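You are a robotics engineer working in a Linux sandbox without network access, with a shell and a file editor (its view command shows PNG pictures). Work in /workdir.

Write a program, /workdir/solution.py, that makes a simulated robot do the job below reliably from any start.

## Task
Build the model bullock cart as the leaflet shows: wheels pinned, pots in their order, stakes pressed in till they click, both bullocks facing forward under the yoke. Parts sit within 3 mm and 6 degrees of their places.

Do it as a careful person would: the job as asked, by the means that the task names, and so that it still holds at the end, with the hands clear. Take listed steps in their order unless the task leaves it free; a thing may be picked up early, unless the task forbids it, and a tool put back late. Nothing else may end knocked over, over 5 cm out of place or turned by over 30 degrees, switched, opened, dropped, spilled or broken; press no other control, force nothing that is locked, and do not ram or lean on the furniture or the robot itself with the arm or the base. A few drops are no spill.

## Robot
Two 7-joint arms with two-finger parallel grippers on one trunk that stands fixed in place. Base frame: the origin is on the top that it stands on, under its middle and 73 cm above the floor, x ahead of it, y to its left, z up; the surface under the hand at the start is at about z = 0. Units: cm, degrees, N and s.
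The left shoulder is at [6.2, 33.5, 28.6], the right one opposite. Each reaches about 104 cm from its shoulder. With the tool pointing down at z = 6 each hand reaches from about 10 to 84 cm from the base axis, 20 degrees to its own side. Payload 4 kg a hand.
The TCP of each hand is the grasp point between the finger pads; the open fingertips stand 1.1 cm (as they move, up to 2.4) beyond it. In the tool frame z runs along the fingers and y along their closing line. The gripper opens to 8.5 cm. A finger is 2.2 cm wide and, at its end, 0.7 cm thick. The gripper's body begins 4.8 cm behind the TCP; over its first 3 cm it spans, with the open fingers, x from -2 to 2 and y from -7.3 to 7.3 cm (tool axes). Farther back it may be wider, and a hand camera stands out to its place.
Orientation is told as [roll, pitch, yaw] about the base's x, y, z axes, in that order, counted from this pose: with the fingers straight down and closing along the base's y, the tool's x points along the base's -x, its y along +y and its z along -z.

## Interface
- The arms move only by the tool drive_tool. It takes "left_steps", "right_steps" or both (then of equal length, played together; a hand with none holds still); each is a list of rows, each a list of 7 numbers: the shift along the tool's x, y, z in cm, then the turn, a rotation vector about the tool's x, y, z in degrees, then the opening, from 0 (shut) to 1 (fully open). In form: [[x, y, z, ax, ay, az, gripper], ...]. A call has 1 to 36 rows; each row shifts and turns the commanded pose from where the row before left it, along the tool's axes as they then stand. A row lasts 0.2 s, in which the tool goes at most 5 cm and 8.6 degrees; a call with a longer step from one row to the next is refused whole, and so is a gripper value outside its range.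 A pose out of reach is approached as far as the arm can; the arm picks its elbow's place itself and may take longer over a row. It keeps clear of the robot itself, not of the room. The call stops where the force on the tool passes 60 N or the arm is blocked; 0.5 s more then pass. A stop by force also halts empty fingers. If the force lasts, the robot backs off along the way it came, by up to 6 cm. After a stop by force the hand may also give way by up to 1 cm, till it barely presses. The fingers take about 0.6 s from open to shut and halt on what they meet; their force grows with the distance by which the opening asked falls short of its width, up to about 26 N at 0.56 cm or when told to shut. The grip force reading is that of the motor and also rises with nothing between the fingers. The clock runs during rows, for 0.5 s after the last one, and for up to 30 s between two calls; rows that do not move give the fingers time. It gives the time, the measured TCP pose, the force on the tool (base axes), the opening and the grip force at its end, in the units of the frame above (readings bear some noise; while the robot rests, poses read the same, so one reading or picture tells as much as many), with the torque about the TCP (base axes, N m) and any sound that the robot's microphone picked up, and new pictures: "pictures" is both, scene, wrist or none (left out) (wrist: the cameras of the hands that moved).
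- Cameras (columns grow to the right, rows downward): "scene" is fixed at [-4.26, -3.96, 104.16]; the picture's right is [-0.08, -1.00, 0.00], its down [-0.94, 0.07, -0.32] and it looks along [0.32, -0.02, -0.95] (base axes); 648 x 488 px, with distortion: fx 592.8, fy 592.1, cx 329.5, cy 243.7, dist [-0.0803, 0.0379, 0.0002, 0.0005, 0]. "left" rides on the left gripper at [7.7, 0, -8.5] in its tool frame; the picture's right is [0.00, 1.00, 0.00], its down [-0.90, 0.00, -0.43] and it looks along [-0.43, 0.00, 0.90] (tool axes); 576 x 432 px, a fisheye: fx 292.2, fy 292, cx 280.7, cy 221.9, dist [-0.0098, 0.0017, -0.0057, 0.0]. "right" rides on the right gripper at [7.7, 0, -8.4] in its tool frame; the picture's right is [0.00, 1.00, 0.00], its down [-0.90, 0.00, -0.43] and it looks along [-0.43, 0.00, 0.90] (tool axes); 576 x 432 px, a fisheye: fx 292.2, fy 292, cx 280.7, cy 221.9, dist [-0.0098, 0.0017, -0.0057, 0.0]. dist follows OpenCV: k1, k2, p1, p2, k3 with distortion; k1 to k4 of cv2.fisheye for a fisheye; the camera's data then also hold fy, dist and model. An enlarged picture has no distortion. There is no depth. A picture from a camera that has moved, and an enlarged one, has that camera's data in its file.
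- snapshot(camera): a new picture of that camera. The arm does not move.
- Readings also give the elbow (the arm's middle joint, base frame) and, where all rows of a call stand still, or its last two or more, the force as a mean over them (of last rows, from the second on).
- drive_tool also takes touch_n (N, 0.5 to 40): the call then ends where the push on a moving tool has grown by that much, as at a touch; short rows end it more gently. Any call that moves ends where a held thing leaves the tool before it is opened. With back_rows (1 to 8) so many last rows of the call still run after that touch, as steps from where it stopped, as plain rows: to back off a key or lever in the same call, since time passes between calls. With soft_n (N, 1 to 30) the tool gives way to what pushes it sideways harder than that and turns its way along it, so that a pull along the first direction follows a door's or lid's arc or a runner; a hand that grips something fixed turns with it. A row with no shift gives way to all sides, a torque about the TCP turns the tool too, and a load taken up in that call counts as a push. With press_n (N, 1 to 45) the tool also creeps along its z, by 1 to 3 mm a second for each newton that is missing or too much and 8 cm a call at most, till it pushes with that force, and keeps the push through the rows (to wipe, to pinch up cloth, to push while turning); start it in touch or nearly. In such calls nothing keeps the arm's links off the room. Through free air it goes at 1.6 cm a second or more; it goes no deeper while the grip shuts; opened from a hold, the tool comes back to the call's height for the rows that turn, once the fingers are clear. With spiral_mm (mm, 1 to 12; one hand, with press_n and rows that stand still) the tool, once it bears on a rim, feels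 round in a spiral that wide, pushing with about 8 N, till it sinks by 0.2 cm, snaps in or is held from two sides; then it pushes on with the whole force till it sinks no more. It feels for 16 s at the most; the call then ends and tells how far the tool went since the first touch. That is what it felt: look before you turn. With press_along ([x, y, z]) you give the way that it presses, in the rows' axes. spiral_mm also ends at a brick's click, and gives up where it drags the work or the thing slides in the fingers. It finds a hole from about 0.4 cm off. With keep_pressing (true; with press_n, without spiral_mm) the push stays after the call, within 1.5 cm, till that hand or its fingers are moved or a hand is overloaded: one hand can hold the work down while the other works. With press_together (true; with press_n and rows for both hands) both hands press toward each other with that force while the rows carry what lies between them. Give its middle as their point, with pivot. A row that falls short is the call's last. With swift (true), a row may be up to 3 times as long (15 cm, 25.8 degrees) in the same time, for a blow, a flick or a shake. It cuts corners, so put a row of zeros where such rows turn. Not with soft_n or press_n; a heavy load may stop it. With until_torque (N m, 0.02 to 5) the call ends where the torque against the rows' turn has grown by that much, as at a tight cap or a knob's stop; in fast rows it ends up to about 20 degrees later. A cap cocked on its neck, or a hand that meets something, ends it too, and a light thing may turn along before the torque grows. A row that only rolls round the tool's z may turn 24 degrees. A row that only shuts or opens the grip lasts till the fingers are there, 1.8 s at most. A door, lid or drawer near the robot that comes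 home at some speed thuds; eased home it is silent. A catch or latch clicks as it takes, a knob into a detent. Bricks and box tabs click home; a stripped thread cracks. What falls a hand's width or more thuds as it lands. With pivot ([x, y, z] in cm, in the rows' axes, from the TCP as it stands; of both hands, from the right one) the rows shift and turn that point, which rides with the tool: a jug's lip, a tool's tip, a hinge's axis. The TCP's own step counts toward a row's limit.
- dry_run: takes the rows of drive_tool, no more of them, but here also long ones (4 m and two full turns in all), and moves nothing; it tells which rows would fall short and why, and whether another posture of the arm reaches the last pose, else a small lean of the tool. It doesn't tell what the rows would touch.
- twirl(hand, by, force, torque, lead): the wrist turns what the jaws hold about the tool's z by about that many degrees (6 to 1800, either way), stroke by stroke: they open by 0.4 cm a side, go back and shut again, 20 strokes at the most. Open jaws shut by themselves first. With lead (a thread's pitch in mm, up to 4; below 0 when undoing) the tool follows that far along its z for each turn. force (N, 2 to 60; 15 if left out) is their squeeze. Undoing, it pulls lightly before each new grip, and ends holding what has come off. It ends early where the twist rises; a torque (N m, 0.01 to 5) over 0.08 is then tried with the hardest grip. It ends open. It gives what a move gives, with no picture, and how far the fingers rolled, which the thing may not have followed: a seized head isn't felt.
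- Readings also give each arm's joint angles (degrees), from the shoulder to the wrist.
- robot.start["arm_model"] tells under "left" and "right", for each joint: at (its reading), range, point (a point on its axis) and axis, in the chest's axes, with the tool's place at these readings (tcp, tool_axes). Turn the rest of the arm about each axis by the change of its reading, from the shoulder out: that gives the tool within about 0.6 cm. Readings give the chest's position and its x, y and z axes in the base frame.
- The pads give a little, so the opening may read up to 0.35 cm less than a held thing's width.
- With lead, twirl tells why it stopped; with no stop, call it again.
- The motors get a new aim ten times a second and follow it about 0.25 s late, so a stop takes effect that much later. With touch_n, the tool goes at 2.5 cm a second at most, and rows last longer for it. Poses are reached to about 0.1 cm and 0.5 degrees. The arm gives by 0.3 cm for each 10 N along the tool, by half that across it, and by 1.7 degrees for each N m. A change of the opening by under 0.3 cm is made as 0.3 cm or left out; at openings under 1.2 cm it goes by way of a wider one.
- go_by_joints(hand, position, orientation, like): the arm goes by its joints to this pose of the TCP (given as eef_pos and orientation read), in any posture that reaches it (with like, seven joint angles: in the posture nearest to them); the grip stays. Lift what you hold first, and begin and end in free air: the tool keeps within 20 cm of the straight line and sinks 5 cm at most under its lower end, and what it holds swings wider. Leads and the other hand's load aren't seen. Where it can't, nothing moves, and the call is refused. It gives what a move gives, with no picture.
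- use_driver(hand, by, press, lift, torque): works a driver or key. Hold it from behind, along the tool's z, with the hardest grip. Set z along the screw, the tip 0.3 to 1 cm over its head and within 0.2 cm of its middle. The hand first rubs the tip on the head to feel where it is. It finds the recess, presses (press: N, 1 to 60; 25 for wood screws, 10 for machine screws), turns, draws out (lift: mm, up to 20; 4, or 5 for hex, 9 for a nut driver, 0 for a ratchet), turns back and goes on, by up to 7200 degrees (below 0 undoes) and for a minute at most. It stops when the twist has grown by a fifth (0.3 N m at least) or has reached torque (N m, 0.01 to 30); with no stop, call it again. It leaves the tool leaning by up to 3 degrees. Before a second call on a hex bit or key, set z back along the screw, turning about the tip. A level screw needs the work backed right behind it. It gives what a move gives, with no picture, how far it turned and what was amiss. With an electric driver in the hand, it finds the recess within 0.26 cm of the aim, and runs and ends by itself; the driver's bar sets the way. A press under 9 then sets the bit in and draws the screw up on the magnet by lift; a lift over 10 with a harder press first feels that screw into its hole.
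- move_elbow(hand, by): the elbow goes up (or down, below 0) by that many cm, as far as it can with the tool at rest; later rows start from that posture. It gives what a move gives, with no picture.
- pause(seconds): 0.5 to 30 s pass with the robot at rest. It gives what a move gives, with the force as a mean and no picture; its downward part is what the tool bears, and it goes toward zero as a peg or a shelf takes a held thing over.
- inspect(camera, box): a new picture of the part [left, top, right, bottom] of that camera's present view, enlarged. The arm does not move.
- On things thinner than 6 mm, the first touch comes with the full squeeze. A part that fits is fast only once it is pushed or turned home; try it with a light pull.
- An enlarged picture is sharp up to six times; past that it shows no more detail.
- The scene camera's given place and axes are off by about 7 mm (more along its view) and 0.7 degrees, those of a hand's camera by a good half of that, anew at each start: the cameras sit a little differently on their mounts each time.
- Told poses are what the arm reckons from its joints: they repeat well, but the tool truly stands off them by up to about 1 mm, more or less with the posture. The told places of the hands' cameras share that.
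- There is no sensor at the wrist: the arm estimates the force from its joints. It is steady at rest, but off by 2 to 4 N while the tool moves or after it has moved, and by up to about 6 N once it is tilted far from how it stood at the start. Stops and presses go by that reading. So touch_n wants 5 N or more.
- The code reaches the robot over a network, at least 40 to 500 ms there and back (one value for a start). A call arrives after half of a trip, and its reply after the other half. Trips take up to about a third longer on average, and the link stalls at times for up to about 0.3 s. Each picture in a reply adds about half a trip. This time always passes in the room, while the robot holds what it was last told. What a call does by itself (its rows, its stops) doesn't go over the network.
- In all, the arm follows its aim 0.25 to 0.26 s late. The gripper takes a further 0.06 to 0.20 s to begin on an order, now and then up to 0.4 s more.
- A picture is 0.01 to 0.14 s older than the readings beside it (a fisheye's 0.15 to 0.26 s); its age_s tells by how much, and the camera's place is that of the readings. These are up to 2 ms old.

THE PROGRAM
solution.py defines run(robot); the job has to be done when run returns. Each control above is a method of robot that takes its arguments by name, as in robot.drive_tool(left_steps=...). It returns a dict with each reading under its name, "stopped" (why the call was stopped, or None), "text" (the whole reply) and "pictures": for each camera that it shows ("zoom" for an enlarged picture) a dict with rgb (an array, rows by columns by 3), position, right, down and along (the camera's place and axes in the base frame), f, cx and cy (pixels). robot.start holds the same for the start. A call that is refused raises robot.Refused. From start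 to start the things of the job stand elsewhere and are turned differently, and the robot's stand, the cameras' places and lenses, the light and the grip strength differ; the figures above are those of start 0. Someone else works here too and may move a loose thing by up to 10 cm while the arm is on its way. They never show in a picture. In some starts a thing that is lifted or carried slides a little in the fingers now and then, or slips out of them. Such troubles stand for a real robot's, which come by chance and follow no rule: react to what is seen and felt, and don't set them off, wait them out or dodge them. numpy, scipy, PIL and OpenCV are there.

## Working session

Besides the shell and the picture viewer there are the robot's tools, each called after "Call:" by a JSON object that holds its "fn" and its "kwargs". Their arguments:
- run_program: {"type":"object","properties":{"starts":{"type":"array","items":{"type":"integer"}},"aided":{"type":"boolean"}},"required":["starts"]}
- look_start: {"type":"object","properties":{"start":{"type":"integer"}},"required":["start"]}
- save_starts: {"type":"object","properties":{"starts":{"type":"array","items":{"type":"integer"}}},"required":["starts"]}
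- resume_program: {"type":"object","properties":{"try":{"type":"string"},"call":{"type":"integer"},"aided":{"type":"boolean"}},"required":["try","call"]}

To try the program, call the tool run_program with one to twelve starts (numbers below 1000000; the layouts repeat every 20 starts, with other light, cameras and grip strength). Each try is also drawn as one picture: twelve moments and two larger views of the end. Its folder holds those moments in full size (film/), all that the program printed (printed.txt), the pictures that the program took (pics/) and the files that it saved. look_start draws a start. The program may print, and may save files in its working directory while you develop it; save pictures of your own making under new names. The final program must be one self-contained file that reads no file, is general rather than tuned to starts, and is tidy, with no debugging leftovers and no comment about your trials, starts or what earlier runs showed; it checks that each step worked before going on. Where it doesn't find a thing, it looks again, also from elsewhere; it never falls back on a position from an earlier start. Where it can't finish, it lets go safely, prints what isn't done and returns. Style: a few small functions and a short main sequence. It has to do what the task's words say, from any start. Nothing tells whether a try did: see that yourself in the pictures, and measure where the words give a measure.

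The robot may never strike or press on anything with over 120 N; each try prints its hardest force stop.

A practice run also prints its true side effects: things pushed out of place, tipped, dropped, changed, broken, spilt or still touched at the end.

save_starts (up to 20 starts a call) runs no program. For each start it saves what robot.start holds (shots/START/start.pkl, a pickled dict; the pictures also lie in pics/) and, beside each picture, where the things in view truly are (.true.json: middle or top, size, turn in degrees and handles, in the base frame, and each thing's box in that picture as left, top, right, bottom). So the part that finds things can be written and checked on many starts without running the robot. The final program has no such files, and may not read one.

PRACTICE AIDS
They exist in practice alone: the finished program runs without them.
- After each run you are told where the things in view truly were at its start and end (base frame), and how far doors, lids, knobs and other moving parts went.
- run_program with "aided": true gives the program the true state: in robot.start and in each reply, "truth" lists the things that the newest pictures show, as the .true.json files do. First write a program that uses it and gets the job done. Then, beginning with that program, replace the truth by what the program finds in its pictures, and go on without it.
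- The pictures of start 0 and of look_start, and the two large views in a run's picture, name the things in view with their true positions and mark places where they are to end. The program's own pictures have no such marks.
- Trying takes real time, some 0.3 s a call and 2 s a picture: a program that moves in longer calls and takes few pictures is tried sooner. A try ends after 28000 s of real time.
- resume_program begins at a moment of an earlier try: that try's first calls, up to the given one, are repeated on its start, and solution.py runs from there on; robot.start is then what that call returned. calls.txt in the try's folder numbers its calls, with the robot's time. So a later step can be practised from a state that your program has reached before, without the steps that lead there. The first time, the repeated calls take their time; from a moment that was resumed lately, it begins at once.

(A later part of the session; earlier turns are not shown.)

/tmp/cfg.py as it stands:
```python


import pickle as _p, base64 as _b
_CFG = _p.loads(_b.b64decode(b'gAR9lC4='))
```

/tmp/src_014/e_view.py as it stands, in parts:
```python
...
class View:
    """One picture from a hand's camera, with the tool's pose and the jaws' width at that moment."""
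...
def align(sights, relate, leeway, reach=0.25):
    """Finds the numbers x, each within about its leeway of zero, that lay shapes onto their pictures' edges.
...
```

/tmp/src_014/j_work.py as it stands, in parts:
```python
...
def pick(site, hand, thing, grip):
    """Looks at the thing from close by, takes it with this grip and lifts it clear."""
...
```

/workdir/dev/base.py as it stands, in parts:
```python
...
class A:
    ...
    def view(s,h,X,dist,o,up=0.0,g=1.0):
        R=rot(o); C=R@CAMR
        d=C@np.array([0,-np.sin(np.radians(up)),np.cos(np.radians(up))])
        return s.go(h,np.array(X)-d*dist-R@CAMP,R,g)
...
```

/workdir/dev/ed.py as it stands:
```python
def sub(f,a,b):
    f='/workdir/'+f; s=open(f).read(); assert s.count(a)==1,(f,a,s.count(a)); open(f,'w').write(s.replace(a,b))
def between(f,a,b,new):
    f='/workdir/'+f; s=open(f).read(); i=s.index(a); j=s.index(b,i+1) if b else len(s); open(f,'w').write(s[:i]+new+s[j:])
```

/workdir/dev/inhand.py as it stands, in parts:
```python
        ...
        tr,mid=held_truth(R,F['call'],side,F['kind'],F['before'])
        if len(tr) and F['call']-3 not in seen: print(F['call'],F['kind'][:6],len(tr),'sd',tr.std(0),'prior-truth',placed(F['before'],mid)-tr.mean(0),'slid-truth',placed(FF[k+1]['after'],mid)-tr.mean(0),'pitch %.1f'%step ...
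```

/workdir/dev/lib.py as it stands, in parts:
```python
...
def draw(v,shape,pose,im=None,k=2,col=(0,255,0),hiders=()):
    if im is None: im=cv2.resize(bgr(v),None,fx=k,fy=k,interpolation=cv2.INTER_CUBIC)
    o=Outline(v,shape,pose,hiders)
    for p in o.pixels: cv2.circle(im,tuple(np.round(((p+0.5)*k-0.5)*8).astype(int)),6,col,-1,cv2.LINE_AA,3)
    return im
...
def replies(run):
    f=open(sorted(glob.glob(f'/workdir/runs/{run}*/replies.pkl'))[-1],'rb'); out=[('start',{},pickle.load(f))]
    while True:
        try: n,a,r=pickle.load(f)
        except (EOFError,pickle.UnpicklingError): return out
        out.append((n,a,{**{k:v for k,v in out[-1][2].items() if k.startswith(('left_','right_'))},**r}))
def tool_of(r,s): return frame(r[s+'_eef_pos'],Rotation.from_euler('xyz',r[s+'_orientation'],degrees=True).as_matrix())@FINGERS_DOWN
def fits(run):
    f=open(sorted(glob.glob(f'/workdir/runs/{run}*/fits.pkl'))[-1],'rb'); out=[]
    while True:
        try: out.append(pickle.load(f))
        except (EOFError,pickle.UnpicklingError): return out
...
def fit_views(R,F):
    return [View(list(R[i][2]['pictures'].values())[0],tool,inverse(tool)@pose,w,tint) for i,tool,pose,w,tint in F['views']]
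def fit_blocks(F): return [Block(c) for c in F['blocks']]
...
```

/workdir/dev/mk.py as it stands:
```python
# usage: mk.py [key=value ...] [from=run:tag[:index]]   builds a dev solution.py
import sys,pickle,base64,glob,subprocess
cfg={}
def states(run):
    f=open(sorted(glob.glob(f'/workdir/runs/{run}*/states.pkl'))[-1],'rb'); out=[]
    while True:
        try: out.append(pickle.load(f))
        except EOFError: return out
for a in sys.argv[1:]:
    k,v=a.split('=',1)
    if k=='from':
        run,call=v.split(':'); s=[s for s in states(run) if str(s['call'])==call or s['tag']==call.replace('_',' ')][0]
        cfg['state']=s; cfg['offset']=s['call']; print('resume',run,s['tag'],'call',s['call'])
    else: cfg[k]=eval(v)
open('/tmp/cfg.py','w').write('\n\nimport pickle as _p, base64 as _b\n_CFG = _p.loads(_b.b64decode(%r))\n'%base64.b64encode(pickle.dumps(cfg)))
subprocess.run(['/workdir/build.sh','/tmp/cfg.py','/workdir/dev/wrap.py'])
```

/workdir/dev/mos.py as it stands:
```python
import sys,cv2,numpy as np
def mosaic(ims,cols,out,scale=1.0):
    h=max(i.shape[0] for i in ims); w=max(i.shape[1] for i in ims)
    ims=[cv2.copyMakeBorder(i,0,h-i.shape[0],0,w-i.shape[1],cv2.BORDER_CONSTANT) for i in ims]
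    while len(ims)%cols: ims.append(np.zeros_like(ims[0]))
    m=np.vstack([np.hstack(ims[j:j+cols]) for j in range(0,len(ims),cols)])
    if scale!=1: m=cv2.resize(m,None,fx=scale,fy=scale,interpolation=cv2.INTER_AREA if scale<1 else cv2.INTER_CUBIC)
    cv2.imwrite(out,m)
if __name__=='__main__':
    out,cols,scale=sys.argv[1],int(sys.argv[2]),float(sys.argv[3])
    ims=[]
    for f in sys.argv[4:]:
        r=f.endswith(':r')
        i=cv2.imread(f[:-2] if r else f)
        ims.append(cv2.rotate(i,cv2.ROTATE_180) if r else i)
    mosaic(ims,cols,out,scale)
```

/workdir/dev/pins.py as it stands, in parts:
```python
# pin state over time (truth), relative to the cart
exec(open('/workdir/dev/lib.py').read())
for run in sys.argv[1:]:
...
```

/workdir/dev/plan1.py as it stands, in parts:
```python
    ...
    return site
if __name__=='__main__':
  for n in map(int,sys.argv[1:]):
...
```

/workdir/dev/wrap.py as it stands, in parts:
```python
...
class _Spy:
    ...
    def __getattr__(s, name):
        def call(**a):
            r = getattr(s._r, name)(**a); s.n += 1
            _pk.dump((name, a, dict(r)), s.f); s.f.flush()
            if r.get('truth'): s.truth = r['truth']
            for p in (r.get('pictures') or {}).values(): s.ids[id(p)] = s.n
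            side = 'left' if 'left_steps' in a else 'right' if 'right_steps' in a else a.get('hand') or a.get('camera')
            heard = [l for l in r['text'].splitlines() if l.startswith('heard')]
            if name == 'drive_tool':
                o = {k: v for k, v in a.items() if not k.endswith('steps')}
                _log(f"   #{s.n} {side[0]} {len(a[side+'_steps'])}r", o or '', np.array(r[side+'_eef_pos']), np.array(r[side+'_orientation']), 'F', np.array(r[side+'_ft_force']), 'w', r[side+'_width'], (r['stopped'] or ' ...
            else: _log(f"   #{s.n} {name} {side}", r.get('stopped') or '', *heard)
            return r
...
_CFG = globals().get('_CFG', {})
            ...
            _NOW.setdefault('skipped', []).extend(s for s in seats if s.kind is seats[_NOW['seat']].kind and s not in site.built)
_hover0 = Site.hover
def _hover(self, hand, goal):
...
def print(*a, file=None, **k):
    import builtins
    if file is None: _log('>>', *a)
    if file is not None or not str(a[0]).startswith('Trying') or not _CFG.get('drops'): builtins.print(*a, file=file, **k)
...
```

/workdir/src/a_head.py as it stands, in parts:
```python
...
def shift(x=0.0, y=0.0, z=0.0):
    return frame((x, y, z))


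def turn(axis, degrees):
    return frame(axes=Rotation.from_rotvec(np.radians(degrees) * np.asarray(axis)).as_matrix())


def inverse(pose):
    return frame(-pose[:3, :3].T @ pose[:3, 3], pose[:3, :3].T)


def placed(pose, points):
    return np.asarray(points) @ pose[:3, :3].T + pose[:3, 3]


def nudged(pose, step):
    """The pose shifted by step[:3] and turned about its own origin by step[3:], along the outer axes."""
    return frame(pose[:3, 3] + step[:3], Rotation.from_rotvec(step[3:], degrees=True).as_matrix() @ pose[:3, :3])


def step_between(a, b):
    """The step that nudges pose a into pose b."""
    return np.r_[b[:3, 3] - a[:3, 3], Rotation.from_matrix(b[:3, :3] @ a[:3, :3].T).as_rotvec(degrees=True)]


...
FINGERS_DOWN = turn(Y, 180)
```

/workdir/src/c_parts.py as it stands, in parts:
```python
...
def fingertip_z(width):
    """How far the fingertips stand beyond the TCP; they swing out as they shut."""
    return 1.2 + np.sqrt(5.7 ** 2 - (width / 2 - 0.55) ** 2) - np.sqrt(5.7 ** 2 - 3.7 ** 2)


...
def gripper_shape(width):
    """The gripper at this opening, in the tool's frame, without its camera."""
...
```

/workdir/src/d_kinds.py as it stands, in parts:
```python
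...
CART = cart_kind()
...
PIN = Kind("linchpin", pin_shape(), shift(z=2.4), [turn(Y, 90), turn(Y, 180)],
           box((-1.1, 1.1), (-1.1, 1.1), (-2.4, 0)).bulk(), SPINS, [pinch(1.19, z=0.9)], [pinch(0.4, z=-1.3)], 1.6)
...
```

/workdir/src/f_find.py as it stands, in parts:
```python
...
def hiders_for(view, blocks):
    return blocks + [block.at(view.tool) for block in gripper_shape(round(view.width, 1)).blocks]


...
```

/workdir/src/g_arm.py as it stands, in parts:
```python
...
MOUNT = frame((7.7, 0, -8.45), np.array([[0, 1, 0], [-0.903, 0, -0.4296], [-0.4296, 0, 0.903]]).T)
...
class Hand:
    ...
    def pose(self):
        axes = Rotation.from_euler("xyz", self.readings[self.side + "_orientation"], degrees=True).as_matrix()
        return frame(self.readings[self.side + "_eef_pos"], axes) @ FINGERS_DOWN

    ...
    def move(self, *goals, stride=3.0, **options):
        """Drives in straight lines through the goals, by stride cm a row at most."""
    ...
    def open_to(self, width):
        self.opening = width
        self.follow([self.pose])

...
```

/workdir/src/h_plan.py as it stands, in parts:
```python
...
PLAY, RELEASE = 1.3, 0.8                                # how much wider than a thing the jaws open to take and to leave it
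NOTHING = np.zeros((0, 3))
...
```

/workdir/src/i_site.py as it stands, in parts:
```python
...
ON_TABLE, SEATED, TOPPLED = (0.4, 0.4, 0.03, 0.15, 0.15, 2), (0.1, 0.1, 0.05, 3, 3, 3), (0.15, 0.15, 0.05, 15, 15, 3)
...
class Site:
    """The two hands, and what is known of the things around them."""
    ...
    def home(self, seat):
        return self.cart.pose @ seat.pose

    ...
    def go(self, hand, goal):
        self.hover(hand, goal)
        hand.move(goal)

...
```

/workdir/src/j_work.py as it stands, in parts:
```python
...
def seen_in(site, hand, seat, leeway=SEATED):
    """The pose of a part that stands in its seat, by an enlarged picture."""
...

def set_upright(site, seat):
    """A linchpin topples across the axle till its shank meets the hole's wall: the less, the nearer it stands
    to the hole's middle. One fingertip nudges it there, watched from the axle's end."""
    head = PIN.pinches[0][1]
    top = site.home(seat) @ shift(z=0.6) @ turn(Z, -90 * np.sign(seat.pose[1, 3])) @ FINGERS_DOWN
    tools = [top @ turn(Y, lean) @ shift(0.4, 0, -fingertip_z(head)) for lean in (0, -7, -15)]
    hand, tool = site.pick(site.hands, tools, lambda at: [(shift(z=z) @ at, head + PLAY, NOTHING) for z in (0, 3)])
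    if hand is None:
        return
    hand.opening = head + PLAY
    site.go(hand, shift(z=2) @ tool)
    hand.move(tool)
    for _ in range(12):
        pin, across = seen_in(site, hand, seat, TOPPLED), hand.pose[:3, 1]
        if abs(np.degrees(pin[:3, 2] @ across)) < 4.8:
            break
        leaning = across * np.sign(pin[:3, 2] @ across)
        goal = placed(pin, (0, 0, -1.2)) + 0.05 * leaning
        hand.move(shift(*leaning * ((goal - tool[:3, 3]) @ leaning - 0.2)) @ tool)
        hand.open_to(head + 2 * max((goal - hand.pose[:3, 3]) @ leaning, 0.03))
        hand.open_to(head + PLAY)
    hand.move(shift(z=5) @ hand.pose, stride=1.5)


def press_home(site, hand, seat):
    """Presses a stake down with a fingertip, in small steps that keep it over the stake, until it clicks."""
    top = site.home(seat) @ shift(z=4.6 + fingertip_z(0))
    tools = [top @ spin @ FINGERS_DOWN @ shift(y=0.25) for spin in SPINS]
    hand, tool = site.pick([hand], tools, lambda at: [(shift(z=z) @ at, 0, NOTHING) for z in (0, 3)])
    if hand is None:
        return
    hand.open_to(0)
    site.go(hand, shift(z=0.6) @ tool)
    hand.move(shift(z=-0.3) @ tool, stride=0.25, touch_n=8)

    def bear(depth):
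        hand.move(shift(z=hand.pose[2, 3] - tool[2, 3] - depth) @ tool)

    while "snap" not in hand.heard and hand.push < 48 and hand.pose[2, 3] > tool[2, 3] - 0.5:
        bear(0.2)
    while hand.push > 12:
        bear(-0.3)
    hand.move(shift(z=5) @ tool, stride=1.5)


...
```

```bash
cd /workdir; cat > /tmp/e.py <<'EOF'
exec(open('/workdir/dev/ed.py').read())
between('src/j_work.py','def set_upright(','def press_home(','''def set_upright(site, seat, limit):
    """A linchpin topples across the axle till its shank meets the hole's wall: the less, the nearer it stood to
    the hole's middle. While it leans by more than the limit, the jaws stand it there anew."""
    head = PIN.pinches[0][1]
    base = site.home(seat) @ shift(z=0.1) @ turn(Z, -90 * np.sign(seat.pose[1, 3])) @ FINGERS_DOWN
    tools = [base @ turn(Y, lean) @ shift(0.55, 0, -fingertip_z(head)) for lean in (0, -7, -15)]
    hand, tool = site.pick(site.hands, tools, lambda at: [(shift(z=z) @ at, head + PLAY, NOTHING) for z in (0, 3)])
    if hand is None:
        return
    hand.opening, across, bias = head + PLAY, tool[:3, 1], 0.0
    site.go(hand, shift(z=2) @ tool)
    hand.move(tool)
    for _ in range(20):
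        pin = seen_in(site, hand, seat, TOPPLED)
        lean = np.degrees(pin[:3, 2] @ across)
        if abs(lean) < limit:
            break
        bias -= 0.012 * np.sign(lean)
        middle = placed(pin, (0, 0, -1.2)) @ across + 0.082 * np.sign(lean) + bias
        for _ in range(8):
            if abs(off := middle - hand.pose[:3, 3] @ across) > 0.02:
                hand.move(tool @ shift(y=middle - tool[:3, 3] @ across))
        hand.open_to(head + 0.04)
        hand.open_to(head + PLAY)
    hand.move(shift(z=5) @ hand.pose, stride=1.5)


''')
sub('src/j_work.py','if abs(off := middle - hand.pose[:3, 3] @ across) > 0.02:','if abs(middle - hand.pose[:3, 3] @ across) > 0.02:')
sub('src/j_work.py','set_upright(site, seat)\n','set_upright(site, seat, 4.6)\n')
s=open('/workdir/dev/wrap.py').read()
s=s.replace("_hover0 = Site.hover","_up0 = set_upright\ndef set_upright(site, seat, limit): return _up0(site, seat, _CFG.get('limit', limit))\n_hover0 = Site.hover")
open('/workdir/dev/wrap.py','w').write(s)
EOF
python3 /tmp/e.py; python3 dev/mk.py from=018_start7:fill_3 stop=3 limit=0; head -80 runs/018_start14/log.txt | grep -v "1r " | cut -c1-150 | head -48
```

```text
1716 solution.py
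resume 018_start7 fill 3 call 198
   #2 go_by_joints left 
   #3 snapshot left 
   #5 go_by_joints right 
   #6 snapshot right 
  find cart 1 got [([37.3, -1.9, 0.0], [0.01, 0.01, 1.0])] marks [0.55, 0.34, 0.33, 0.33, 0.32, 0.3, 0.29, 0.29] 1.3s
  find leaflet 1 got [([52.7, -10.2, 0.0], [0.0, -0.01, 1.0])] marks [0.6, 0.23, 0.09, 0.09, 0.08, 0.08, 0.08, 0.08] 0.8s
   #10 snapshot left 
   #12 l 13r  [37.29  3.14 20.04] [-0.1  0.1 90. ] F [ 0.7 -1.4 -1.5] w 8.52 
   #14 snapshot left 
   #16 l 13r  [40.34 -1.93 19.89] [ 0.3  0.2 -0.1] F [ 1.7 -1.4 -1.1] w 8.52 
   #18 snapshot left 
   #20 l 36r  [31.72 25.61 43.39] [ -1.5  -0.3 162.6] F [ 2.6 -1.  -1.7] w 8.52 
   #21 l 4r  [28.95 27.63 45.07] [  -0.1   -0.1 -179.7] F [ 2.7 -1.5 -0.8] w 8.52 
   #23 r 34r  [32.61 -1.14 19.98] [   0.    -0.4 -180. ] F [-0.1 -0.5  2.3] w 8.52 
   #25 snapshot right 
   #27 r 19r  [37.7   3.86 19.99] [-0.3  0.  90. ] F [ 2.4 -1.7  1.3] w 8.52 
   #29 snapshot right 
   #31 r 36r  [40.45 -0.86 19.96] [ -0.1  -0.1 -14.6] F [ 1.3  0.8 -0.5] w 8.52 
   #32 r 2r  [40.67 -1.12 20.04] [-0.1 -0.2  0. ] F [ 1.9 -1.1  1.1] w 8.52 
   #34 snapshot right 
   #36 r 34r  [ 32.78 -31.2   23.87] [  0.   -0.4 179.5] F [ 1.3 -0.7  1.1] w 8.52 
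   #38 snapshot right 
   #40 r 5r  [ 40.83 -39.15  23.95] [   0.2    0.  -179.7] F [-0.7 -0.1 -0.8] w 8.52 
   #42 snapshot right 
   #44 r 10r  [ 32.77 -47.09  23.94] [ -0.2  -0.4 134.4] F [ 2.9 -1.3  1.1] w 8.52 
   #46 snapshot right 
   #48 r 9r  [ 29.05 -48.48  45.06] [  -0.2    0.2 -179.7] F [2.2 0.2 1.4] w 8.52 
   #52 snapshot left 
   #54 l 10r  [40.88 20.82 23.93] [  0.1  -0.4 179.7] F [ 1.9 -1.3 -0.7] w 8.52 
   #56 snapshot left 
   #58 l 5r  [32.82 28.86 24.06] [   0.3   -0.1 -179.9] F [ 3.9 -1.7 -2.1] w 8.52 
   #60 snapshot left 
  find leaflet 1 got [([52.6, -9.9, -0.0], [0.0, 0.02, 1.0])] marks [0.66, 0.41, 0.34, 0.34, 0.34, 0.34, 0.27, 0.13] 3.5s
  find wheel 1 got [([28.7, 14.7, 5.1], [-0.01, -1.0, -0.0]), ([42.7, 14.7, 5.1], [0.0, 1.0, 0.0])] marks [0.32, 0.31, 0.3, 0.27, 0.04, 0.04, 0.04, 0.
  find bullock 1 got [([26.9, -32.9, 0.6], [0.0, -0.0, 1.0])] marks [0.27, 0.23, 0.18, 0.09, 0.07, 0.06, 0.06, 0.06] 7.8s
  find rail 1 got [([31.3, -46.6, 0.6], [-0.0, 0.0, 1.0]), ([31.0, -42.5, 0.6], [0.0, 0.0, 1.0])] marks [0.53, 0.53, 0.48, 0.48, 0.1, 0.09, 0.08, 0.08
  find yoke 1 got [([41.1, -36.4, 0.6], [-0.0, 0.0, 1.0])] marks [0.36, 0.36, 0.02, 0.02, 0.01, 0.01, 0.01, 0.01] 3.7s
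  find orange pot 1 got [([45.7, -32.4, 0.6], [0.0, -0.0, 1.0])] marks [0.43] 2.5s
  find purple pot 1 got [([46.6, -44.8, 0.6], [-0.0, -0.0, 1.0])] marks [0.57] 2.3s
  find teal pot 1 got [([46.2, -38.6, 0.6], [0.0, -0.0, 1.0])] marks [0.49] 2.4s
  find stake 1 got [] marks [0.24, 0.23, 0.23, 0.21, 0.14, 0.13, 0.07, 0.07] 3.8s
  find linchpin 1 got [([33.5, 27.4, 2.4], [-0.0, -0.0, 1.0]), ([29.0, 27.5, 2.4], [-0.0, -0.0, 1.0])] marks [0.27, 0.25, 0.25, 0.25, 0.24, 0.23, 0.21
  fit tray mark 0.66 at [ 35.71 -39.29   0.  ] step [ 0.08 -0.16  0.   -0.11 -0.06 -0.02]
   #62 l 36r  [ 48.09 -11.17  19.88] [ -3.3 -18.   17.6] F [ 1.  -0.6 -2.4] w 8.52 
   #63 l 4r  [ 46.57 -16.84  18.51] [  0.  -19.8  -0.3] F [ 1.4  0.7 -2.6] w 8.52 
   #65 snapshot left 
  read_pot_order ('orange', 'purple', 'teal') 0.1s
== fill 0 wheel [ 0.  -5.7  6.3] call 65
```

Call:
{"fn": "resume_program", "kwargs": {"try": "018_start7", "call": 198, "aided": true}}

```text
start 7: the program ran to its end; ended at 440 s after 148 calls; force stops 0; side effects: none; picture: runs/019_start7/film.png
truly, at the start (base frame, cm): cart body middle [38.0, -13.1, 4.8], turned -90.0 degrees; cart wheel middle [27.6, 10.5, 5.1], turned -1.0 degrees; brass linchpin middle [32.5, 15.9, 2.2], turned -1.0 degrees; side rail middle [31.4, -54.5, 1.1], turned 7.0 degrees; toy bullock middle [29.0, -45.9, 5.1], turned 7.0 degrees; cart wheel middle [41.6, 10.2, 5.1], turned -1.0 degrees; brass linchpin middle [36.9, 15.8, 2.2], turned -1.0 degrees; side rail middle [30.9, -50.3, 1.1], turned 7.0 degrees; toy bullock middle [28.4, -40.7, 5.1], turned 7.0 degrees; orange pot middle [45.3, -39.6, 3.1], turned 7.0 degrees; purple pot middle [46.7, -51.9, 3.1], turned 7.0 degrees; teal pot middle [46.0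, -45.7, 3.1], turned 7.0 degrees; red yoke middle [40.9, -43.8, 1.1], turned 7.0 degrees; yellow stake middle [23.8, 22.7, 3.5], turned -1.0 degrees; yellow stake middle [28.2, 22.7, 3.5], turned -1.0 degrees; yellow stake middle [32.6, 22.6, 3.5], turned -1.0 degrees
truly, at the end (base frame, cm): cart body middle [38.0, -13.1, 4.8], turned -90.0 degrees; cart wheel middle [43.7, -4.5, 6.3], turned -90.0 degrees; brass linchpin middle [45.7, -4.5, 6.8], turned 27.0 degrees; side rail middle [31.4, -54.5, 1.1], turned 7.0 degrees; toy bullock middle [29.0, -45.9, 5.1], turned 7.0 degrees; cart wheel middle [32.3, -4.6, 6.3], turned -90.0 degrees; brass linchpin middle [30.4, -4.5, 6.8], turned 60.0 degrees; side rail middle [30.9, -50.3, 1.1], turned 7.0 degrees; toy bullock middle [28.4, -40.7, 5.1], turned 7.0 degrees; orange pot middle [45.3, -39.6, 3.1], turned 7.0 degrees; purple pot middle [46.7, -51.9, 3.1], turned 7.0 degrees; teal pot middle [46.0, -45.7, 3.1], turned 7.0 degrees; red yoke middle [40.9, -43.8, 1.1], turned 7.0 degrees; yellow stake middle [23.8, 22.7, 3.5], turned -1.0 degrees; yellow stake middle [28.2, 22.7, 3.5], turned -1.0 degrees; yellow stake middle [32.6, 22.6, 3.5], turned -1.0 degrees
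<run_path>._Stop: stopped before seat 4
```

```bash
cd /workdir; cat > dev/pins2.py <<'EOF'
# squeeze trials: hand position at squeeze, measured lean, true tilt
exec(open('/workdir/dev/lib.py').read())
for run in sys.argv[1:]:
    R=replies(run); FF=fits(run); out=[]; sq=None; moves=0
    for i,(n,a,r) in enumerate(R):
        side='left' if 'left_steps' in a else 'right' if 'right_steps' in a else None
        if side:
            moves+=1
            if 1.15<r[side+'_width']<1.35 and a[side+'_steps'][-1][6]>0: sq=(tool_of(r,side),r[side+'_width'])
        Fs=[f for f in FF if f['call']==i and f['kind']=='linchpin' and len(f['args']) and f['args'][0][3]==15]
        if Fs:
            F=max(Fs,key=lambda f:f['mark']); tool=F['views'][0][1]; ac=tool[:3,1]; P=F['after']; lean=np.degrees(P[:3,2]@ac)
            t=[t for t in r['truth'] if t['name']=='brass linchpin' and np.linalg.norm(P[:3,3]-t['centre'])<1]
            mid=placed(P,(0,0,-1.2))@ac+0.082*np.sign(lean)
            print(i,'moves',moves,'sq %.3f w%.2f'%(((sq[0][:3,3]@ac-mid),sq[1]) if sq else (0,0)),'lean %.1f'%lean,'true',t[0]['tilt'] if t else None,'base %.3f'%(P[:3,3]@ac-mid)); moves=0
EOF
python3 dev/pins2.py 019_start7
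```

```text
29 moves 18 sq 0.000 w0.00 lean 5.1 true 5 base 0.025
36 moves 5 sq -0.052 w1.20 lean -4.9 true 4 base -0.020
41 moves 3 sq -0.005 w1.20 lean 4.8 true 4 base 0.019
45 moves 2 sq -0.009 w1.20 lean 4.9 true 4 base 0.021
49 moves 2 sq -0.002 w1.20 lean 5.2 true 5 base 0.026
55 moves 4 sq -0.132 w1.25 lean -6.7 true 6 base -0.058
66 moves 9 sq 0.021 w1.25 lean 4.3 true 4 base 0.007
75 moves 7 sq -0.024 w1.25 lean 4.1 true 4 base 0.004
79 moves 2 sq -0.056 w1.25 lean -4.8 true 4 base -0.018
85 moves 4 sq -0.108 w1.25 lean -5.6 true 4 base -0.036
92 moves 5 sq 0.026 w1.25 lean 5.3 true 4 base 0.030
99 moves 5 sq -0.092 w1.25 lean -6.1 true 6 base -0.046
104 moves 3 sq -0.002 w1.25 lean 4.4 true 4 base 0.009
108 moves 2 sq -0.051 w1.25 lean -4.4 true 3 base -0.010
115 moves 5 sq 0.073 w1.25 lean 7.2 true 7 base 0.070
125 moves 8 sq -0.051 w1.25 lean 5.2 true 5 base 0.027
129 moves 2 sq -0.057 w1.25 lean -5.4 true 5 base -0.031
136 moves 5 sq -0.044 w1.25 lean 3.5 true 3 base -0.008
140 moves 2 sq -0.049 w1.25 lean -4.6 true 4 base -0.015
144 moves 2 sq -0.051 w1.25 lean 3.2 true 3 base -0.014
```

```bash
cd /workdir; cat > /tmp/c1.py <<'EOF'
exec(open('/workdir/dev/lib.py').read())
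run='018_start14'; R=replies(run)
def V(i,s,mount=MOUNT): r=R[i][2]; return View(r['pictures'][s],tool_of(r,s),mount,r[s+'_width'])
T=[t for t in R[3][2]['truth'] if t['name']=='cart body'][0]; C=shift(*T['centre'][:2],0)@turn(Z,T['yaw'])@shift(-8.5); print(C[:3,3],T['yaw'])
F=fits(run); f=[x for x in F if x['kind']=='cart'][0]; _,tool,pose,_,_=f['views'][0]; M=inverse(tool)@pose; print('mount step',step_between(MOUNT,M))
ims=[]
for i,s in ((3,'left'),(6,'right'),(10,'left'),(14,'left'),(18,'left'),(25,'right')):
    v=V(i,s); ims.append(draw(v,CART.shape,C,k=1))
mosaic(ims,3,'v/a.png',1)
EOF
python3 /tmp/c1.py
```

```text
[38.1  -0.71  0.  ] -92.0
mount step [-0.61  0.66  0.27  0.35  0.55  0.87]
```

View /workdir/v/a.png

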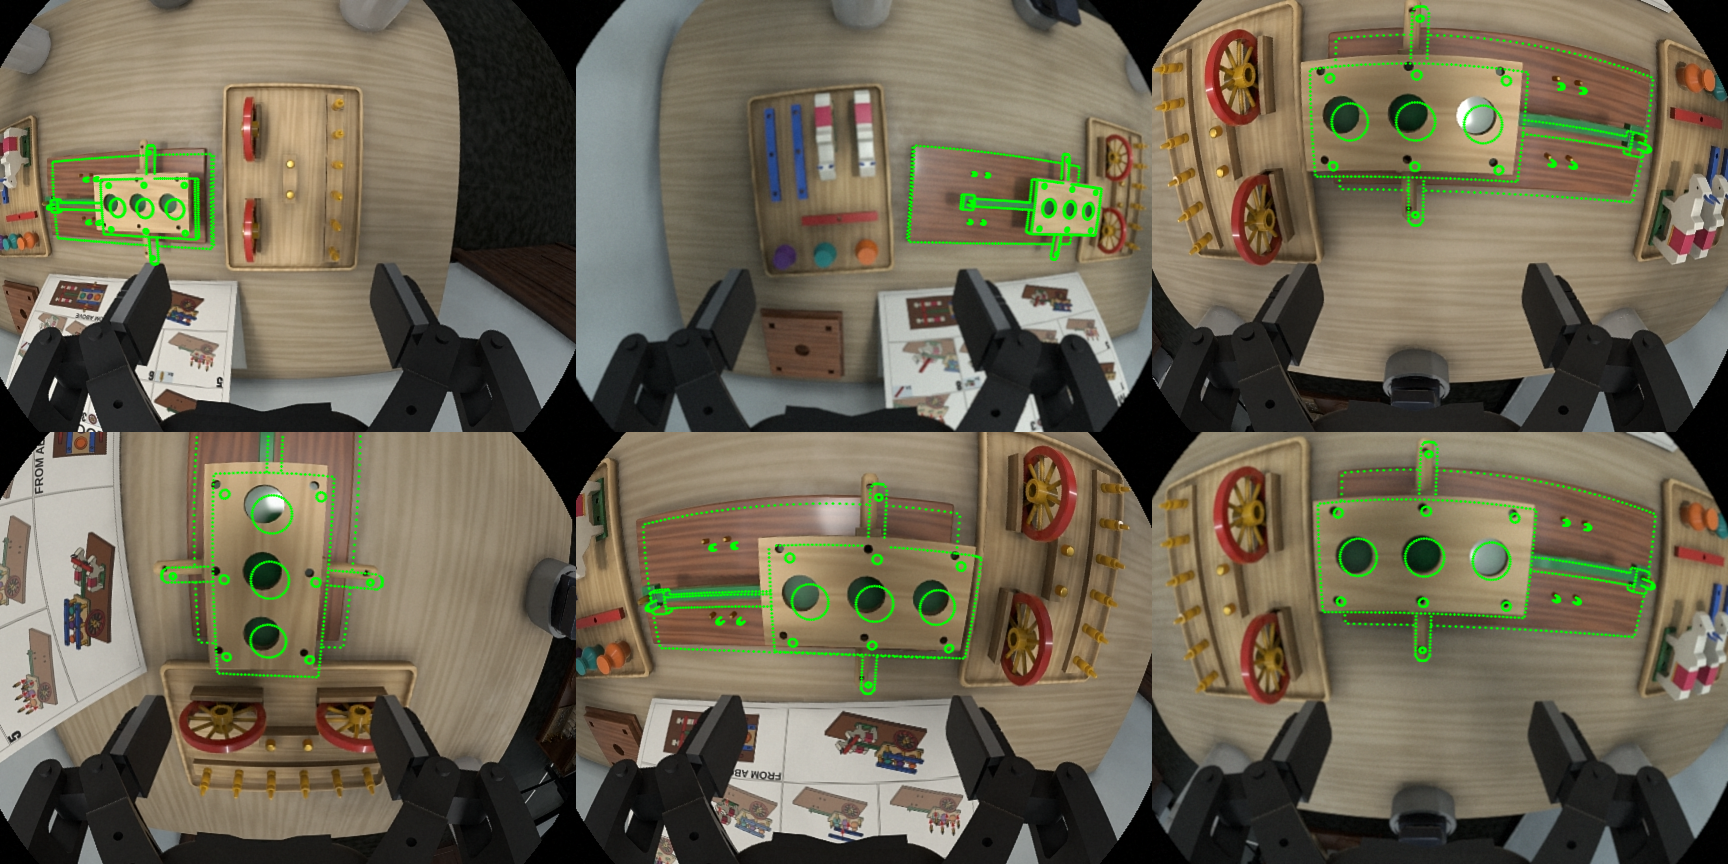

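```bash
cd /workdir; cat > dev/calib.py <<'EOF'
exec(open('/workdir/dev/lib.py').read())
def cal_views(R,s):
    idx=[i for i,(n,a,r) in enumerate(R[:45]) if n=='snapshot' and a['camera']==s][1:4]
    return [View(R[i][2]['pictures'][s],tool_of(R[i][2],s),MOUNT,R[i][2][s+'_width']) for i in idx]
def true_cart(R):
    T=[t for t in R[0][2]['truth'] if t['name']=='cart body'][0]; return shift(*T['centre'][:2],0)@turn(Z,T['yaw'])@shift(-8.5)
def calib(views,cart,mount,rounds,verbose=False):
    sights = [(view, CART.shape, hiders_for(view, [])) for view in views] + [(views[0], gripper_shape(views[0].width), [])]
    def relate(x):
        m, c = nudged(mount, x[:6]), nudged(cart, x[6:12])
        tools = [nudged(view.tool, error) for view, error in zip(views, x[12:].reshape(-1, 6))]
        return [(tool @ m, c) for tool in tools] + [(m, np.eye(4))]
    for count, reach in rounds:
        leeway = [0.4] * 6 + [1, 1, 0.01, 0.1, 0.1, 3] + [0.045] * 6 * len(views)
        x, agreement = align(sights[:count], relate, leeway, reach)
        mount, cart = nudged(mount, x[:6]), nudged(cart, x[6:12])
        if verbose: print(count,reach,'mount',step_between(MOUNT,mount),'cart',cart[:3,3],'ag %.2f'%agreement,'tool err %.2f'%np.abs(x[12:]).max())
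    return mount,cart,agreement
if __name__=='__main__':
    R=replies('018_start14'); C=true_cart(R); views=cal_views(R,'left')
    for c0 in (C,nudged(C,np.array([-.8,-1.2,0,0,0,0]))):
        print(); m,c,ag=calib(views,c0,MOUNT,[(3,.8),(4,.25),(4,.25),(3,.8),(4,.4),(4,.25)],True)
    ims=[]
    for v in views: v.pose=v.tool@m; ims.append(draw(v,gripper_shape(v.width),v.tool,draw(v,CART.shape,c,k=1.4),k=1.4,col=(255,0,255)))
    mosaic(ims[:2],2,'v/a.png',1)
EOF
python3 dev/calib.py
```

```text
3 0.8 mount [-0.46  0.4   0.33 -0.46 -0.58 -0.02] cart [38.03 -0.75  0.  ] ag 0.94 tool err 0.02
4 0.25 mount [-0.48  0.39  0.36 -0.47 -0.56 -0.08] cart [38.03 -0.74 -0.  ] ag 0.93 tool err 0.04
4 0.25 mount [-0.48  0.38  0.37 -0.47 -0.56 -0.08] cart [38.03 -0.74 -0.01] ag 0.93 tool err 0.03
3 0.8 mount [-0.45  0.39  0.34 -0.46 -0.59 -0.08] cart [38.03 -0.74 -0.01] ag 0.94 tool err 0.02
4 0.4 mount [-0.48  0.38  0.37 -0.47 -0.56 -0.08] cart [38.03 -0.74 -0.01] ag 0.93 tool err 0.03
4 0.25 mount [-0.48  0.38  0.37 -0.47 -0.56 -0.08] cart [38.03 -0.74 -0.01] ag 0.93 tool err 0.03

3 0.8 mount [ 0.04  0.21  0.38 -0.18 -0.46  0.64] cart [37.79 -1.38  0.  ] ag 0.71 tool err 0.53
4 0.25 mount [-0.09  0.46  0.36 -0.22 -0.41  1.21] cart [37.72 -1.16  0.  ] ag 0.68 tool err 0.37
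4 0.25 mount [-0.49  0.61  0.31 -0.45  0.16  1.43] cart [37.63 -0.87 -0.  ] ag 0.71 tool err 0.35
3 0.8 mount [-0.47  0.47  0.33 -0.46 -0.56  1.39] cart [38.03 -0.79 -0.  ] ag 0.94 tool err 0.03
4 0.4 mount [-0.48  0.43  0.37 -0.44 -0.56  0.15] cart [38.02 -0.75 -0.  ] ag 0.93 tool err 0.04
4 0.25 mount [-0.48  0.39  0.37 -0.46 -0.56 -0.05] cart [38.03 -0.74 -0.01] ag 0.93 tool err 0.03
```

View /workdir/v/a.png

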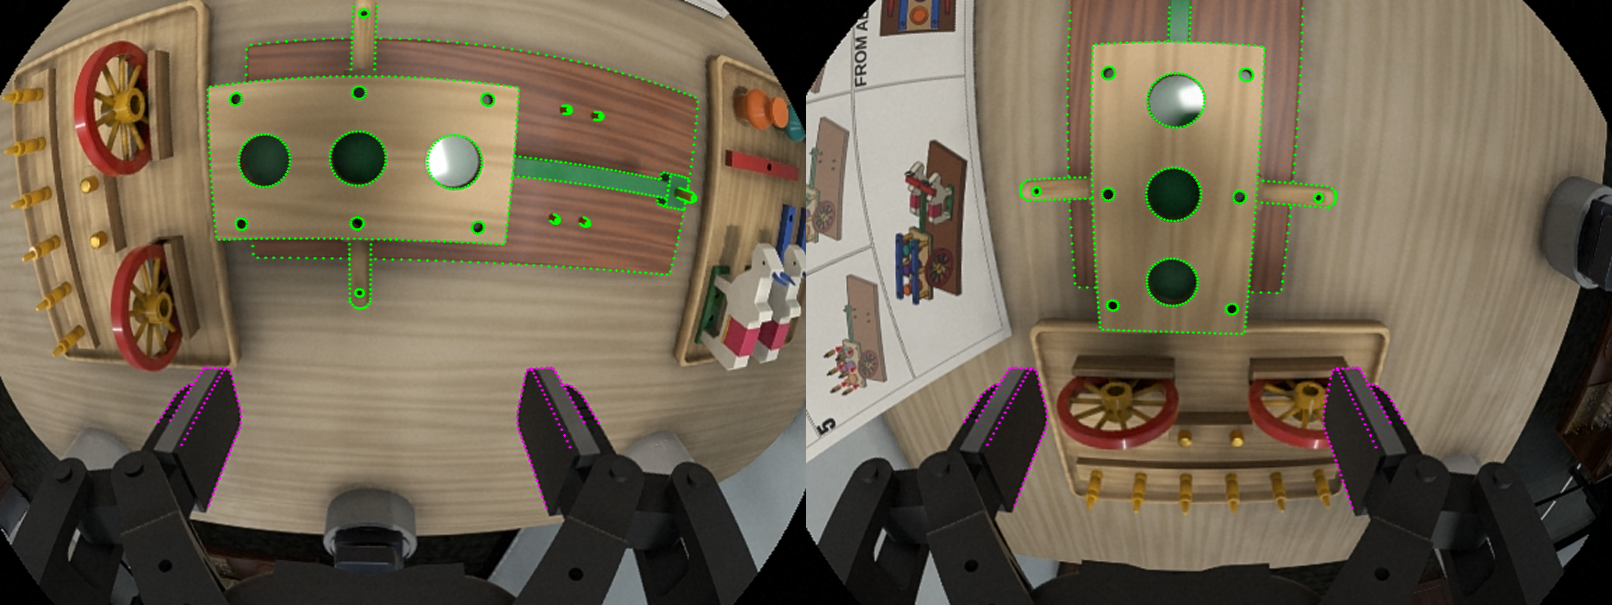

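```bash
cd /workdir; cat > /tmp/c2.py <<'EOF'
exec(open('/workdir/dev/calib.py').read().split("if __name__")[0])
def calib2(views,cart,m0):
    sights = [(view, CART.shape, hiders_for(view, [])) for view in views] + [(views[0], gripper_shape(views[0].width), [])]
    def relate(x):
        m, c = nudged(mount, x[:6]), nudged(cart, x[6:12])
        tools = [nudged(view.tool, error) for view, error in zip(views, x[12:].reshape(-1, 6))]
        return [(tool @ m, c) for tool in tools] + [(m, np.eye(4))]
    for k,wide in enumerate((1.2,2.0,0.8,1.6,3.0)):
        mount=m0
        for count, reach in ((3,wide),(3,0.6),(4,0.25)):
            leeway = [0.4] * 6 + [1, 1, 0.01, 0.1, 0.1, 3] + [0.045] * 6 * len(views)
            x, agreement = align(sights[:count], relate, leeway, reach)
            mount, cart = nudged(mount, x[:6]), nudged(cart, x[6:12])
        if agreement>0.8 and np.abs(x[12:]).max()<0.15: break
    return mount,cart,agreement,np.abs(x[12:]).max(),k
rng=np.random.default_rng(0)
runs=['016_start2','016_start3','016_start5','016_start6','017_start11','017_start15','017_start17','017_start19','018_start4','018_start7','018_start9','018_start12','018_start13','018_start14']
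for run in runs[int(sys.argv[1])::2]:
    R=replies(run)[:50]; C=true_cart(R)
    for s in ('left','right'):
        views=cal_views(R,s); m,c,ag,te,k=calib2(views,C,MOUNT); row=[]
        for t in range(4):
            m0=nudged(m,rng.normal(0,1,6)*[.4,.4,.4,.5,.5,.5]); c0=nudged(c,rng.normal(0,1,6)*[.9,.9,0,0,0,2])
            m1,c1,a1,t1,k1=calib2(views,c0,m0); row.append('%d:%.2f/%.2f/%.2f'%(k1,a1,t1,np.abs(step_between(m,m1)).max()))
        print(run,s[0],step_between(MOUNT,m),'%.2f %.2f'%(ag,te),'|',*row,flush=True)
EOF
python3 /tmp/c2.py 0 > /tmp/o0 & python3 /tmp/c2.py 1 > /tmp/o1; wait; cat /tmp/o0 /tmp/o1
```

```text
016_start2 l [ 0.5  -0.29  0.61  0.16 -0.47  0.09] 0.94 0.07 | 0:0.94/0.07/0.04 0:0.94/0.06/0.02 0:0.94/0.07/0.03 0:0.94/0.07/0.13
016_start2 r [ 0.15  0.25  0.35 -0.11 -0.36 -0.23] 0.94 0.03 | 0:0.94/0.03/0.03 0:0.94/0.03/0.02 0:0.94/0.03/0.05 0:0.94/0.03/0.11
016_start5 l [ 0.    0.17  0.1  -0.1   0.22 -0.21] 0.92 0.03 | 0:0.92/0.03/0.04 0:0.92/0.03/0.02 0:0.92/0.02/0.08 2:0.92/0.03/0.07
016_start5 r [ 0.01 -0.29  0.07  0.24 -0.55  0.23] 0.92 0.05 | 0:0.92/0.05/0.13 0:0.92/0.05/0.02 0:0.92/0.05/0.07 0:0.92/0.05/0.08
017_start11 l [-0.12 -0.08  0.21 -0.16 -0.61  0.08] 0.94 0.05 | 0:0.94/0.05/0.04 1:0.94/0.04/0.11 0:0.94/0.05/0.15 0:0.94/0.04/0.14
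017_start11 r [-0.1   0.44 -0.31 -0.13  0.05  0.24] 0.91 0.02 | 4:0.91/0.02/0.05 1:0.91/0.02/0.05 1:0.91/0.02/0.01 0:0.91/0.02/0.02
017_start17 l [-0.15  0.22  0.14  0.04 -0.17  0.2 ] 0.93 0.03 | 0:0.92/0.03/0.09 0:0.93/0.03/0.03 0:0.93/0.03/0.01 0:0.93/0.03/0.01
017_start17 r [ 0.13  0.01 -0.14  0.09 -0.31  0.41] 0.91 0.04 | 0:0.91/0.04/0.08 0:0.91/0.04/0.01 0:0.91/0.04/0.00 0:0.91/0.04/0.13
018_start4 l [-0.12 -0.23 -0.24 -0.85 -0.36  0.18] 0.92 0.03 | 0:0.92/0.03/0.05 1:0.92/0.03/0.06 0:0.92/0.04/0.20 0:0.92/0.03/0.01
018_start4 r [ 0.11  0.32 -0.01  0.08 -0.32  0.13] 0.91 0.04 | 0:0.91/0.04/0.12 0:0.91/0.04/0.03 0:0.91/0.04/0.12 0:0.91/0.04/0.14
018_start9 l [-0.14 -0.08  1.14  0.12 -0.42 -0.13] 0.92 0.03 | 0:0.92/0.03/0.10 0:0.92/0.03/0.03 0:0.92/0.03/0.07 0:0.92/0.03/0.07
018_start9 r [ 0.65 -0.06 -0.42  0.03 -0.2   0.02] 0.93 0.04 | 0:0.93/0.03/0.17 0:0.93/0.03/0.09 0:0.93/0.04/0.15 0:0.93/0.03/0.04
018_start13 l [-0.03  0.17 -0.11  0.45 -0.11 -0.08] 0.93 0.05 | 0:0.93/0.05/0.11 0:0.93/0.05/0.11 0:0.93/0.04/0.05 0:0.93/0.05/0.11
018_start13 r [ 0.42  0.22 -0.19 -0.06 -0.33 -0.51] 0.92 0.03 | 0:0.92/0.03/0.05 0:0.92/0.03/0.05 0:0.92/0.03/0.03 0:0.92/0.03/0.01
016_start3 l [-0.52 -0.42  0.54  0.06 -0.29 -0.04] 0.93 0.03 | 0:0.93/0.03/0.02 0:0.93/0.03/0.04 0:0.93/0.03/0.00 1:0.93/0.03/0.10
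016_start3 r [ 0.14 -0.54 -0.33 -0.23 -0.42 -0.15] 0.92 0.03 | 0:0.92/0.02/0.15 0:0.92/0.03/0.06 0:0.92/0.02/0.04 0:0.92/0.02/0.09
016_start6 l [ 0.27  0.34 -0.63 -0.26 -0.27 -0.03] 0.93 0.04 | 0:0.93/0.04/0.08 0:0.93/0.04/0.01 0:0.93/0.04/0.07 1:0.93/0.04/0.12
016_start6 r [-0.03  0.08 -0.24 -0.33  0.13  0.09] 0.87 0.07 | 0:0.87/0.07/0.12 0:0.87/0.07/0.00 0:0.87/0.07/0.06 0:0.87/0.07/0.07
017_start15 l [-0.05  0.1   0.07 -0.4   0.08  0.08] 0.94 0.03 | 0:0.94/0.03/0.04 1:0.94/0.03/0.12 0:0.94/0.03/0.15 0:0.94/0.03/0.15
017_start15 r [ 0.35  0.19  0.3  -0.04  0.03  0.14] 0.92 0.07 | 1:0.92/0.06/0.06 1:0.92/0.06/0.04 4:0.25/0.06/1.32 0:0.92/0.06/0.01
017_start19 l [ 0.46  0.22  0.   -0.08  0.02  0.18] 0.93 0.06 | 0:0.92/0.06/0.10 0:0.92/0.06/0.04 0:0.92/0.06/0.00 0:0.92/0.06/0.01
017_start19 r [-0.25 -0.51  0.1  -0.36  0.2   0.12] 0.90 0.05 | 0:0.90/0.04/0.03 0:0.90/0.04/0.06 0:0.90/0.04/0.06 0:0.90/0.04/0.08
018_start7 l [ 0.29  0.21 -0.38  0.29 -0.22 -0.27] 0.93 0.03 | 0:0.93/0.02/0.02 1:0.93/0.02/0.00 0:0.93/0.04/0.29 0:0.93/0.02/0.06
018_start7 r [-0.28  0.13 -0.18 -0.27  0.28  0.47] 0.93 0.05 | 0:0.93/0.05/0.18 0:0.93/0.05/0.08 0:0.93/0.05/0.07 0:0.93/0.05/0.20
018_start12 l [-0.26 -0.09  0.19 -0.18 -0.21 -0.3 ] 0.93 0.03 | 0:0.93/0.03/0.14 0:0.93/0.03/0.01 0:0.93/0.03/0.09 0:0.93/0.03/0.10
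018_start12 r [ 0.12 -0.14 -0.17 -0.01  0.22  0.26] 0.91 0.03 | 0:0.91/0.03/0.21 0:0.91/0.03/0.05 0:0.91/0.03/0.12 0:0.91/0.03/0.00
018_start14 l [-0.48  0.39  0.36 -0.47 -0.56 -0.08] 0.93 0.04 | 0:0.93/0.03/0.10 0:0.93/0.03/0.09 0:0.93/0.03/0.04 0:0.93/0.03/0.10
018_start14 r [-0.29  0.15  0.35 -0.08 -0.08  0.09] 0.91 0.03 | 0:0.91/0.03/0.11 0:0.91/0.03/0.05 0:0.91/0.03/0.06 0:0.91/0.03/0.10
```

```bash
cd /workdir; for r in 4:6 9:15 12:5; do s=${r%:*}; grep -B9 -A1 "trouble ${r#*:} " runs/018_start$s/log.txt | cut -c1-150; grep -A200 "trouble ${r#*:} " runs/018_start$s/log.txt | grep -m2 "find\|_way" | cut -c1-200; echo; done; grep -B6 -m1 "trouble 15" runs/018_start13/log.txt | cut -c1-150
```

```text
   #303 r 1r  [ 46.61 -46.33  11.91] [  0.   -0.2 164.6] F [-0.1 -1.4 -1.6] w 3.8 
   #304 snapshot right 
  fit teal pot mark 0.74 at [ 46.68 -46.29   0.6 ] step [ 0.02 -0.02 -0.    0.   -0.02  0.  ]
  fit teal pot mark 0.73 at [ 46.68 -46.29   0.6 ] step [ 0.02 -0.02 -0.    0.01 -0.02  0.  ]
   #305 r 2r  [ 46.67 -46.26   8.87] [  0.   -0.1 165.2] F [ 1.4  0.  -1.8] w 3.8 
   #306 r 4r {'touch_n': 9} [ 46.66 -46.28   6.86] [  0.1   0.3 165.2] F [ 2.7 -0.4 -0.7] w 3.8 
   #307 snapshot right 
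  fit teal pot mark 0.00 at [ 46.95 -46.31   0.6 ] step [ 0.27 -0.01 -0.    0.01 -0.    0.  ]
  fit teal pot mark 0.00 at [ 47.   -45.89   0.6 ] step [ 0.32  0.4   0.   -0.01 -0.   -0.  ]
!! trouble 6 the teal pot is not where it was call 307 ['fetch', 'grasp']
>> Trying again: the teal pot is not where it was.
  find teal pot 17 got [([46.4, -52.9, 0.6], [0.0, 0.0, 1.0])] marks [0.67, 0.67, 0.67, 0.67, 0.66, 0.66, 0.49, 0.48] 4.7s
  find teal pot 17 got [([46.4, -52.9, 0.6], [-0.0, 0.0, 1.0])] marks [0.74, 0.74, 0.73, 0.73, 0.73, 0.73, 0.51, 0.49] 4.8s

  handover none  0.3s
  handover none  0.2s
  rescue_way none 5.3s
   #539 r 1r  [29.55  0.73 21.6 ] [  0.1 -15.  -82.4] F [ 0.3  0.2 -0.1] w 3.33 
   #540 r 25r  [ 24.79 -43.31  14.73] [  0.3 -60.1 179.8] F [2.1 0.1 1.1] w 3.33 
   #541 r 1r  [ 24.56 -43.4   11.72] [   0.3  -60.3 -180. ] F [1.4 1.4 1.2] w 3.33 
   #542 snapshot right 
  fit bullock mark 0.14 at [ 18.47 -43.47   0.6 ] step [ 0.02 -0.11 -0.   -0.    0.04  0.47]
  fit bullock mark 0.11 at [ 19.04 -43.46   0.6 ] step [ 0.59 -0.1   0.    0.    0.03  0.79]
!! trouble 15 the bullock is not where it was call 542 ['fetch', 'grasp']
>> Trying again: the bullock is not where it was.
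  find bullock 13 got [([18.4, -43.4, 0.6], [0.0, 0.0, 1.0])] marks [0.31, 0.31, 0.31, 0.31, 0.31, 0.18, 0.17, 0.17] 6.5s
  find bullock 13 got [([18.4, -43.4, 0.6], [-0.0, 0.0, 1.0])] marks [0.5, 0.5, 0.5, 0.49, 0.49, 0.32, 0.32, 0.31] 7.4s

   #207 r 1r  [ 42.26 -41.35  11.87] [  0.1   0.1 164.9] F [-0.8  0.8  1. ] w 3.8 
   #208 snapshot right 
  fit purple pot mark 0.74 at [ 42.3  -41.37   0.6 ] step [ 0.04  0.02 -0.    0.01 -0.02 -0.  ]
  fit purple pot mark 0.74 at [ 42.31 -41.37   0.6 ] step [ 0.04  0.02 -0.    0.01 -0.02 -0.  ]
   #209 r 1r  [ 42.29 -41.36   8.92] [  0.1   0.1 164.9] F [0.  0.3 1.6] w 3.8 
   #210 r 5r {'touch_n': 9} [ 42.31 -41.35   6.81] [  0.1   0.1 165.4] F [-1.1 -1.   1.6] w 3.8 
   #211 snapshot right 
  fit purple pot mark 0.01 at [ 42.4  -41.26   0.6 ] step [ 0.1   0.11  0.   -0.   -0.01 -0.  ]
  fit purple pot mark 0.03 at [ 41.68 -41.18   0.6 ] step [-0.62  0.19 -0.   -0.   -0.01 -0.  ]
!! trouble 5 the purple pot is not where it was call 211 ['fetch', 'grasp']
>> Trying again: the purple pot is not where it was.
  find purple pot 17 got [([39.3, -41.6, 0.6], [-0.0, -0.0, 1.0])] marks [0.7, 0.7, 0.7, 0.7, 0.7, 0.69, 0.56, 0.55] 3.7s
  direct_way 0.00 r w2.50 0.2s

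  handover none  0.3s
  handover none  0.1s
  handover none  0.2s
  handover none  0.3s
  handover none  0.2s
  rescue_way none 5.8s
!! trouble 15 there is no way to take the bullock call 559 ['fetch', 'choose']
```

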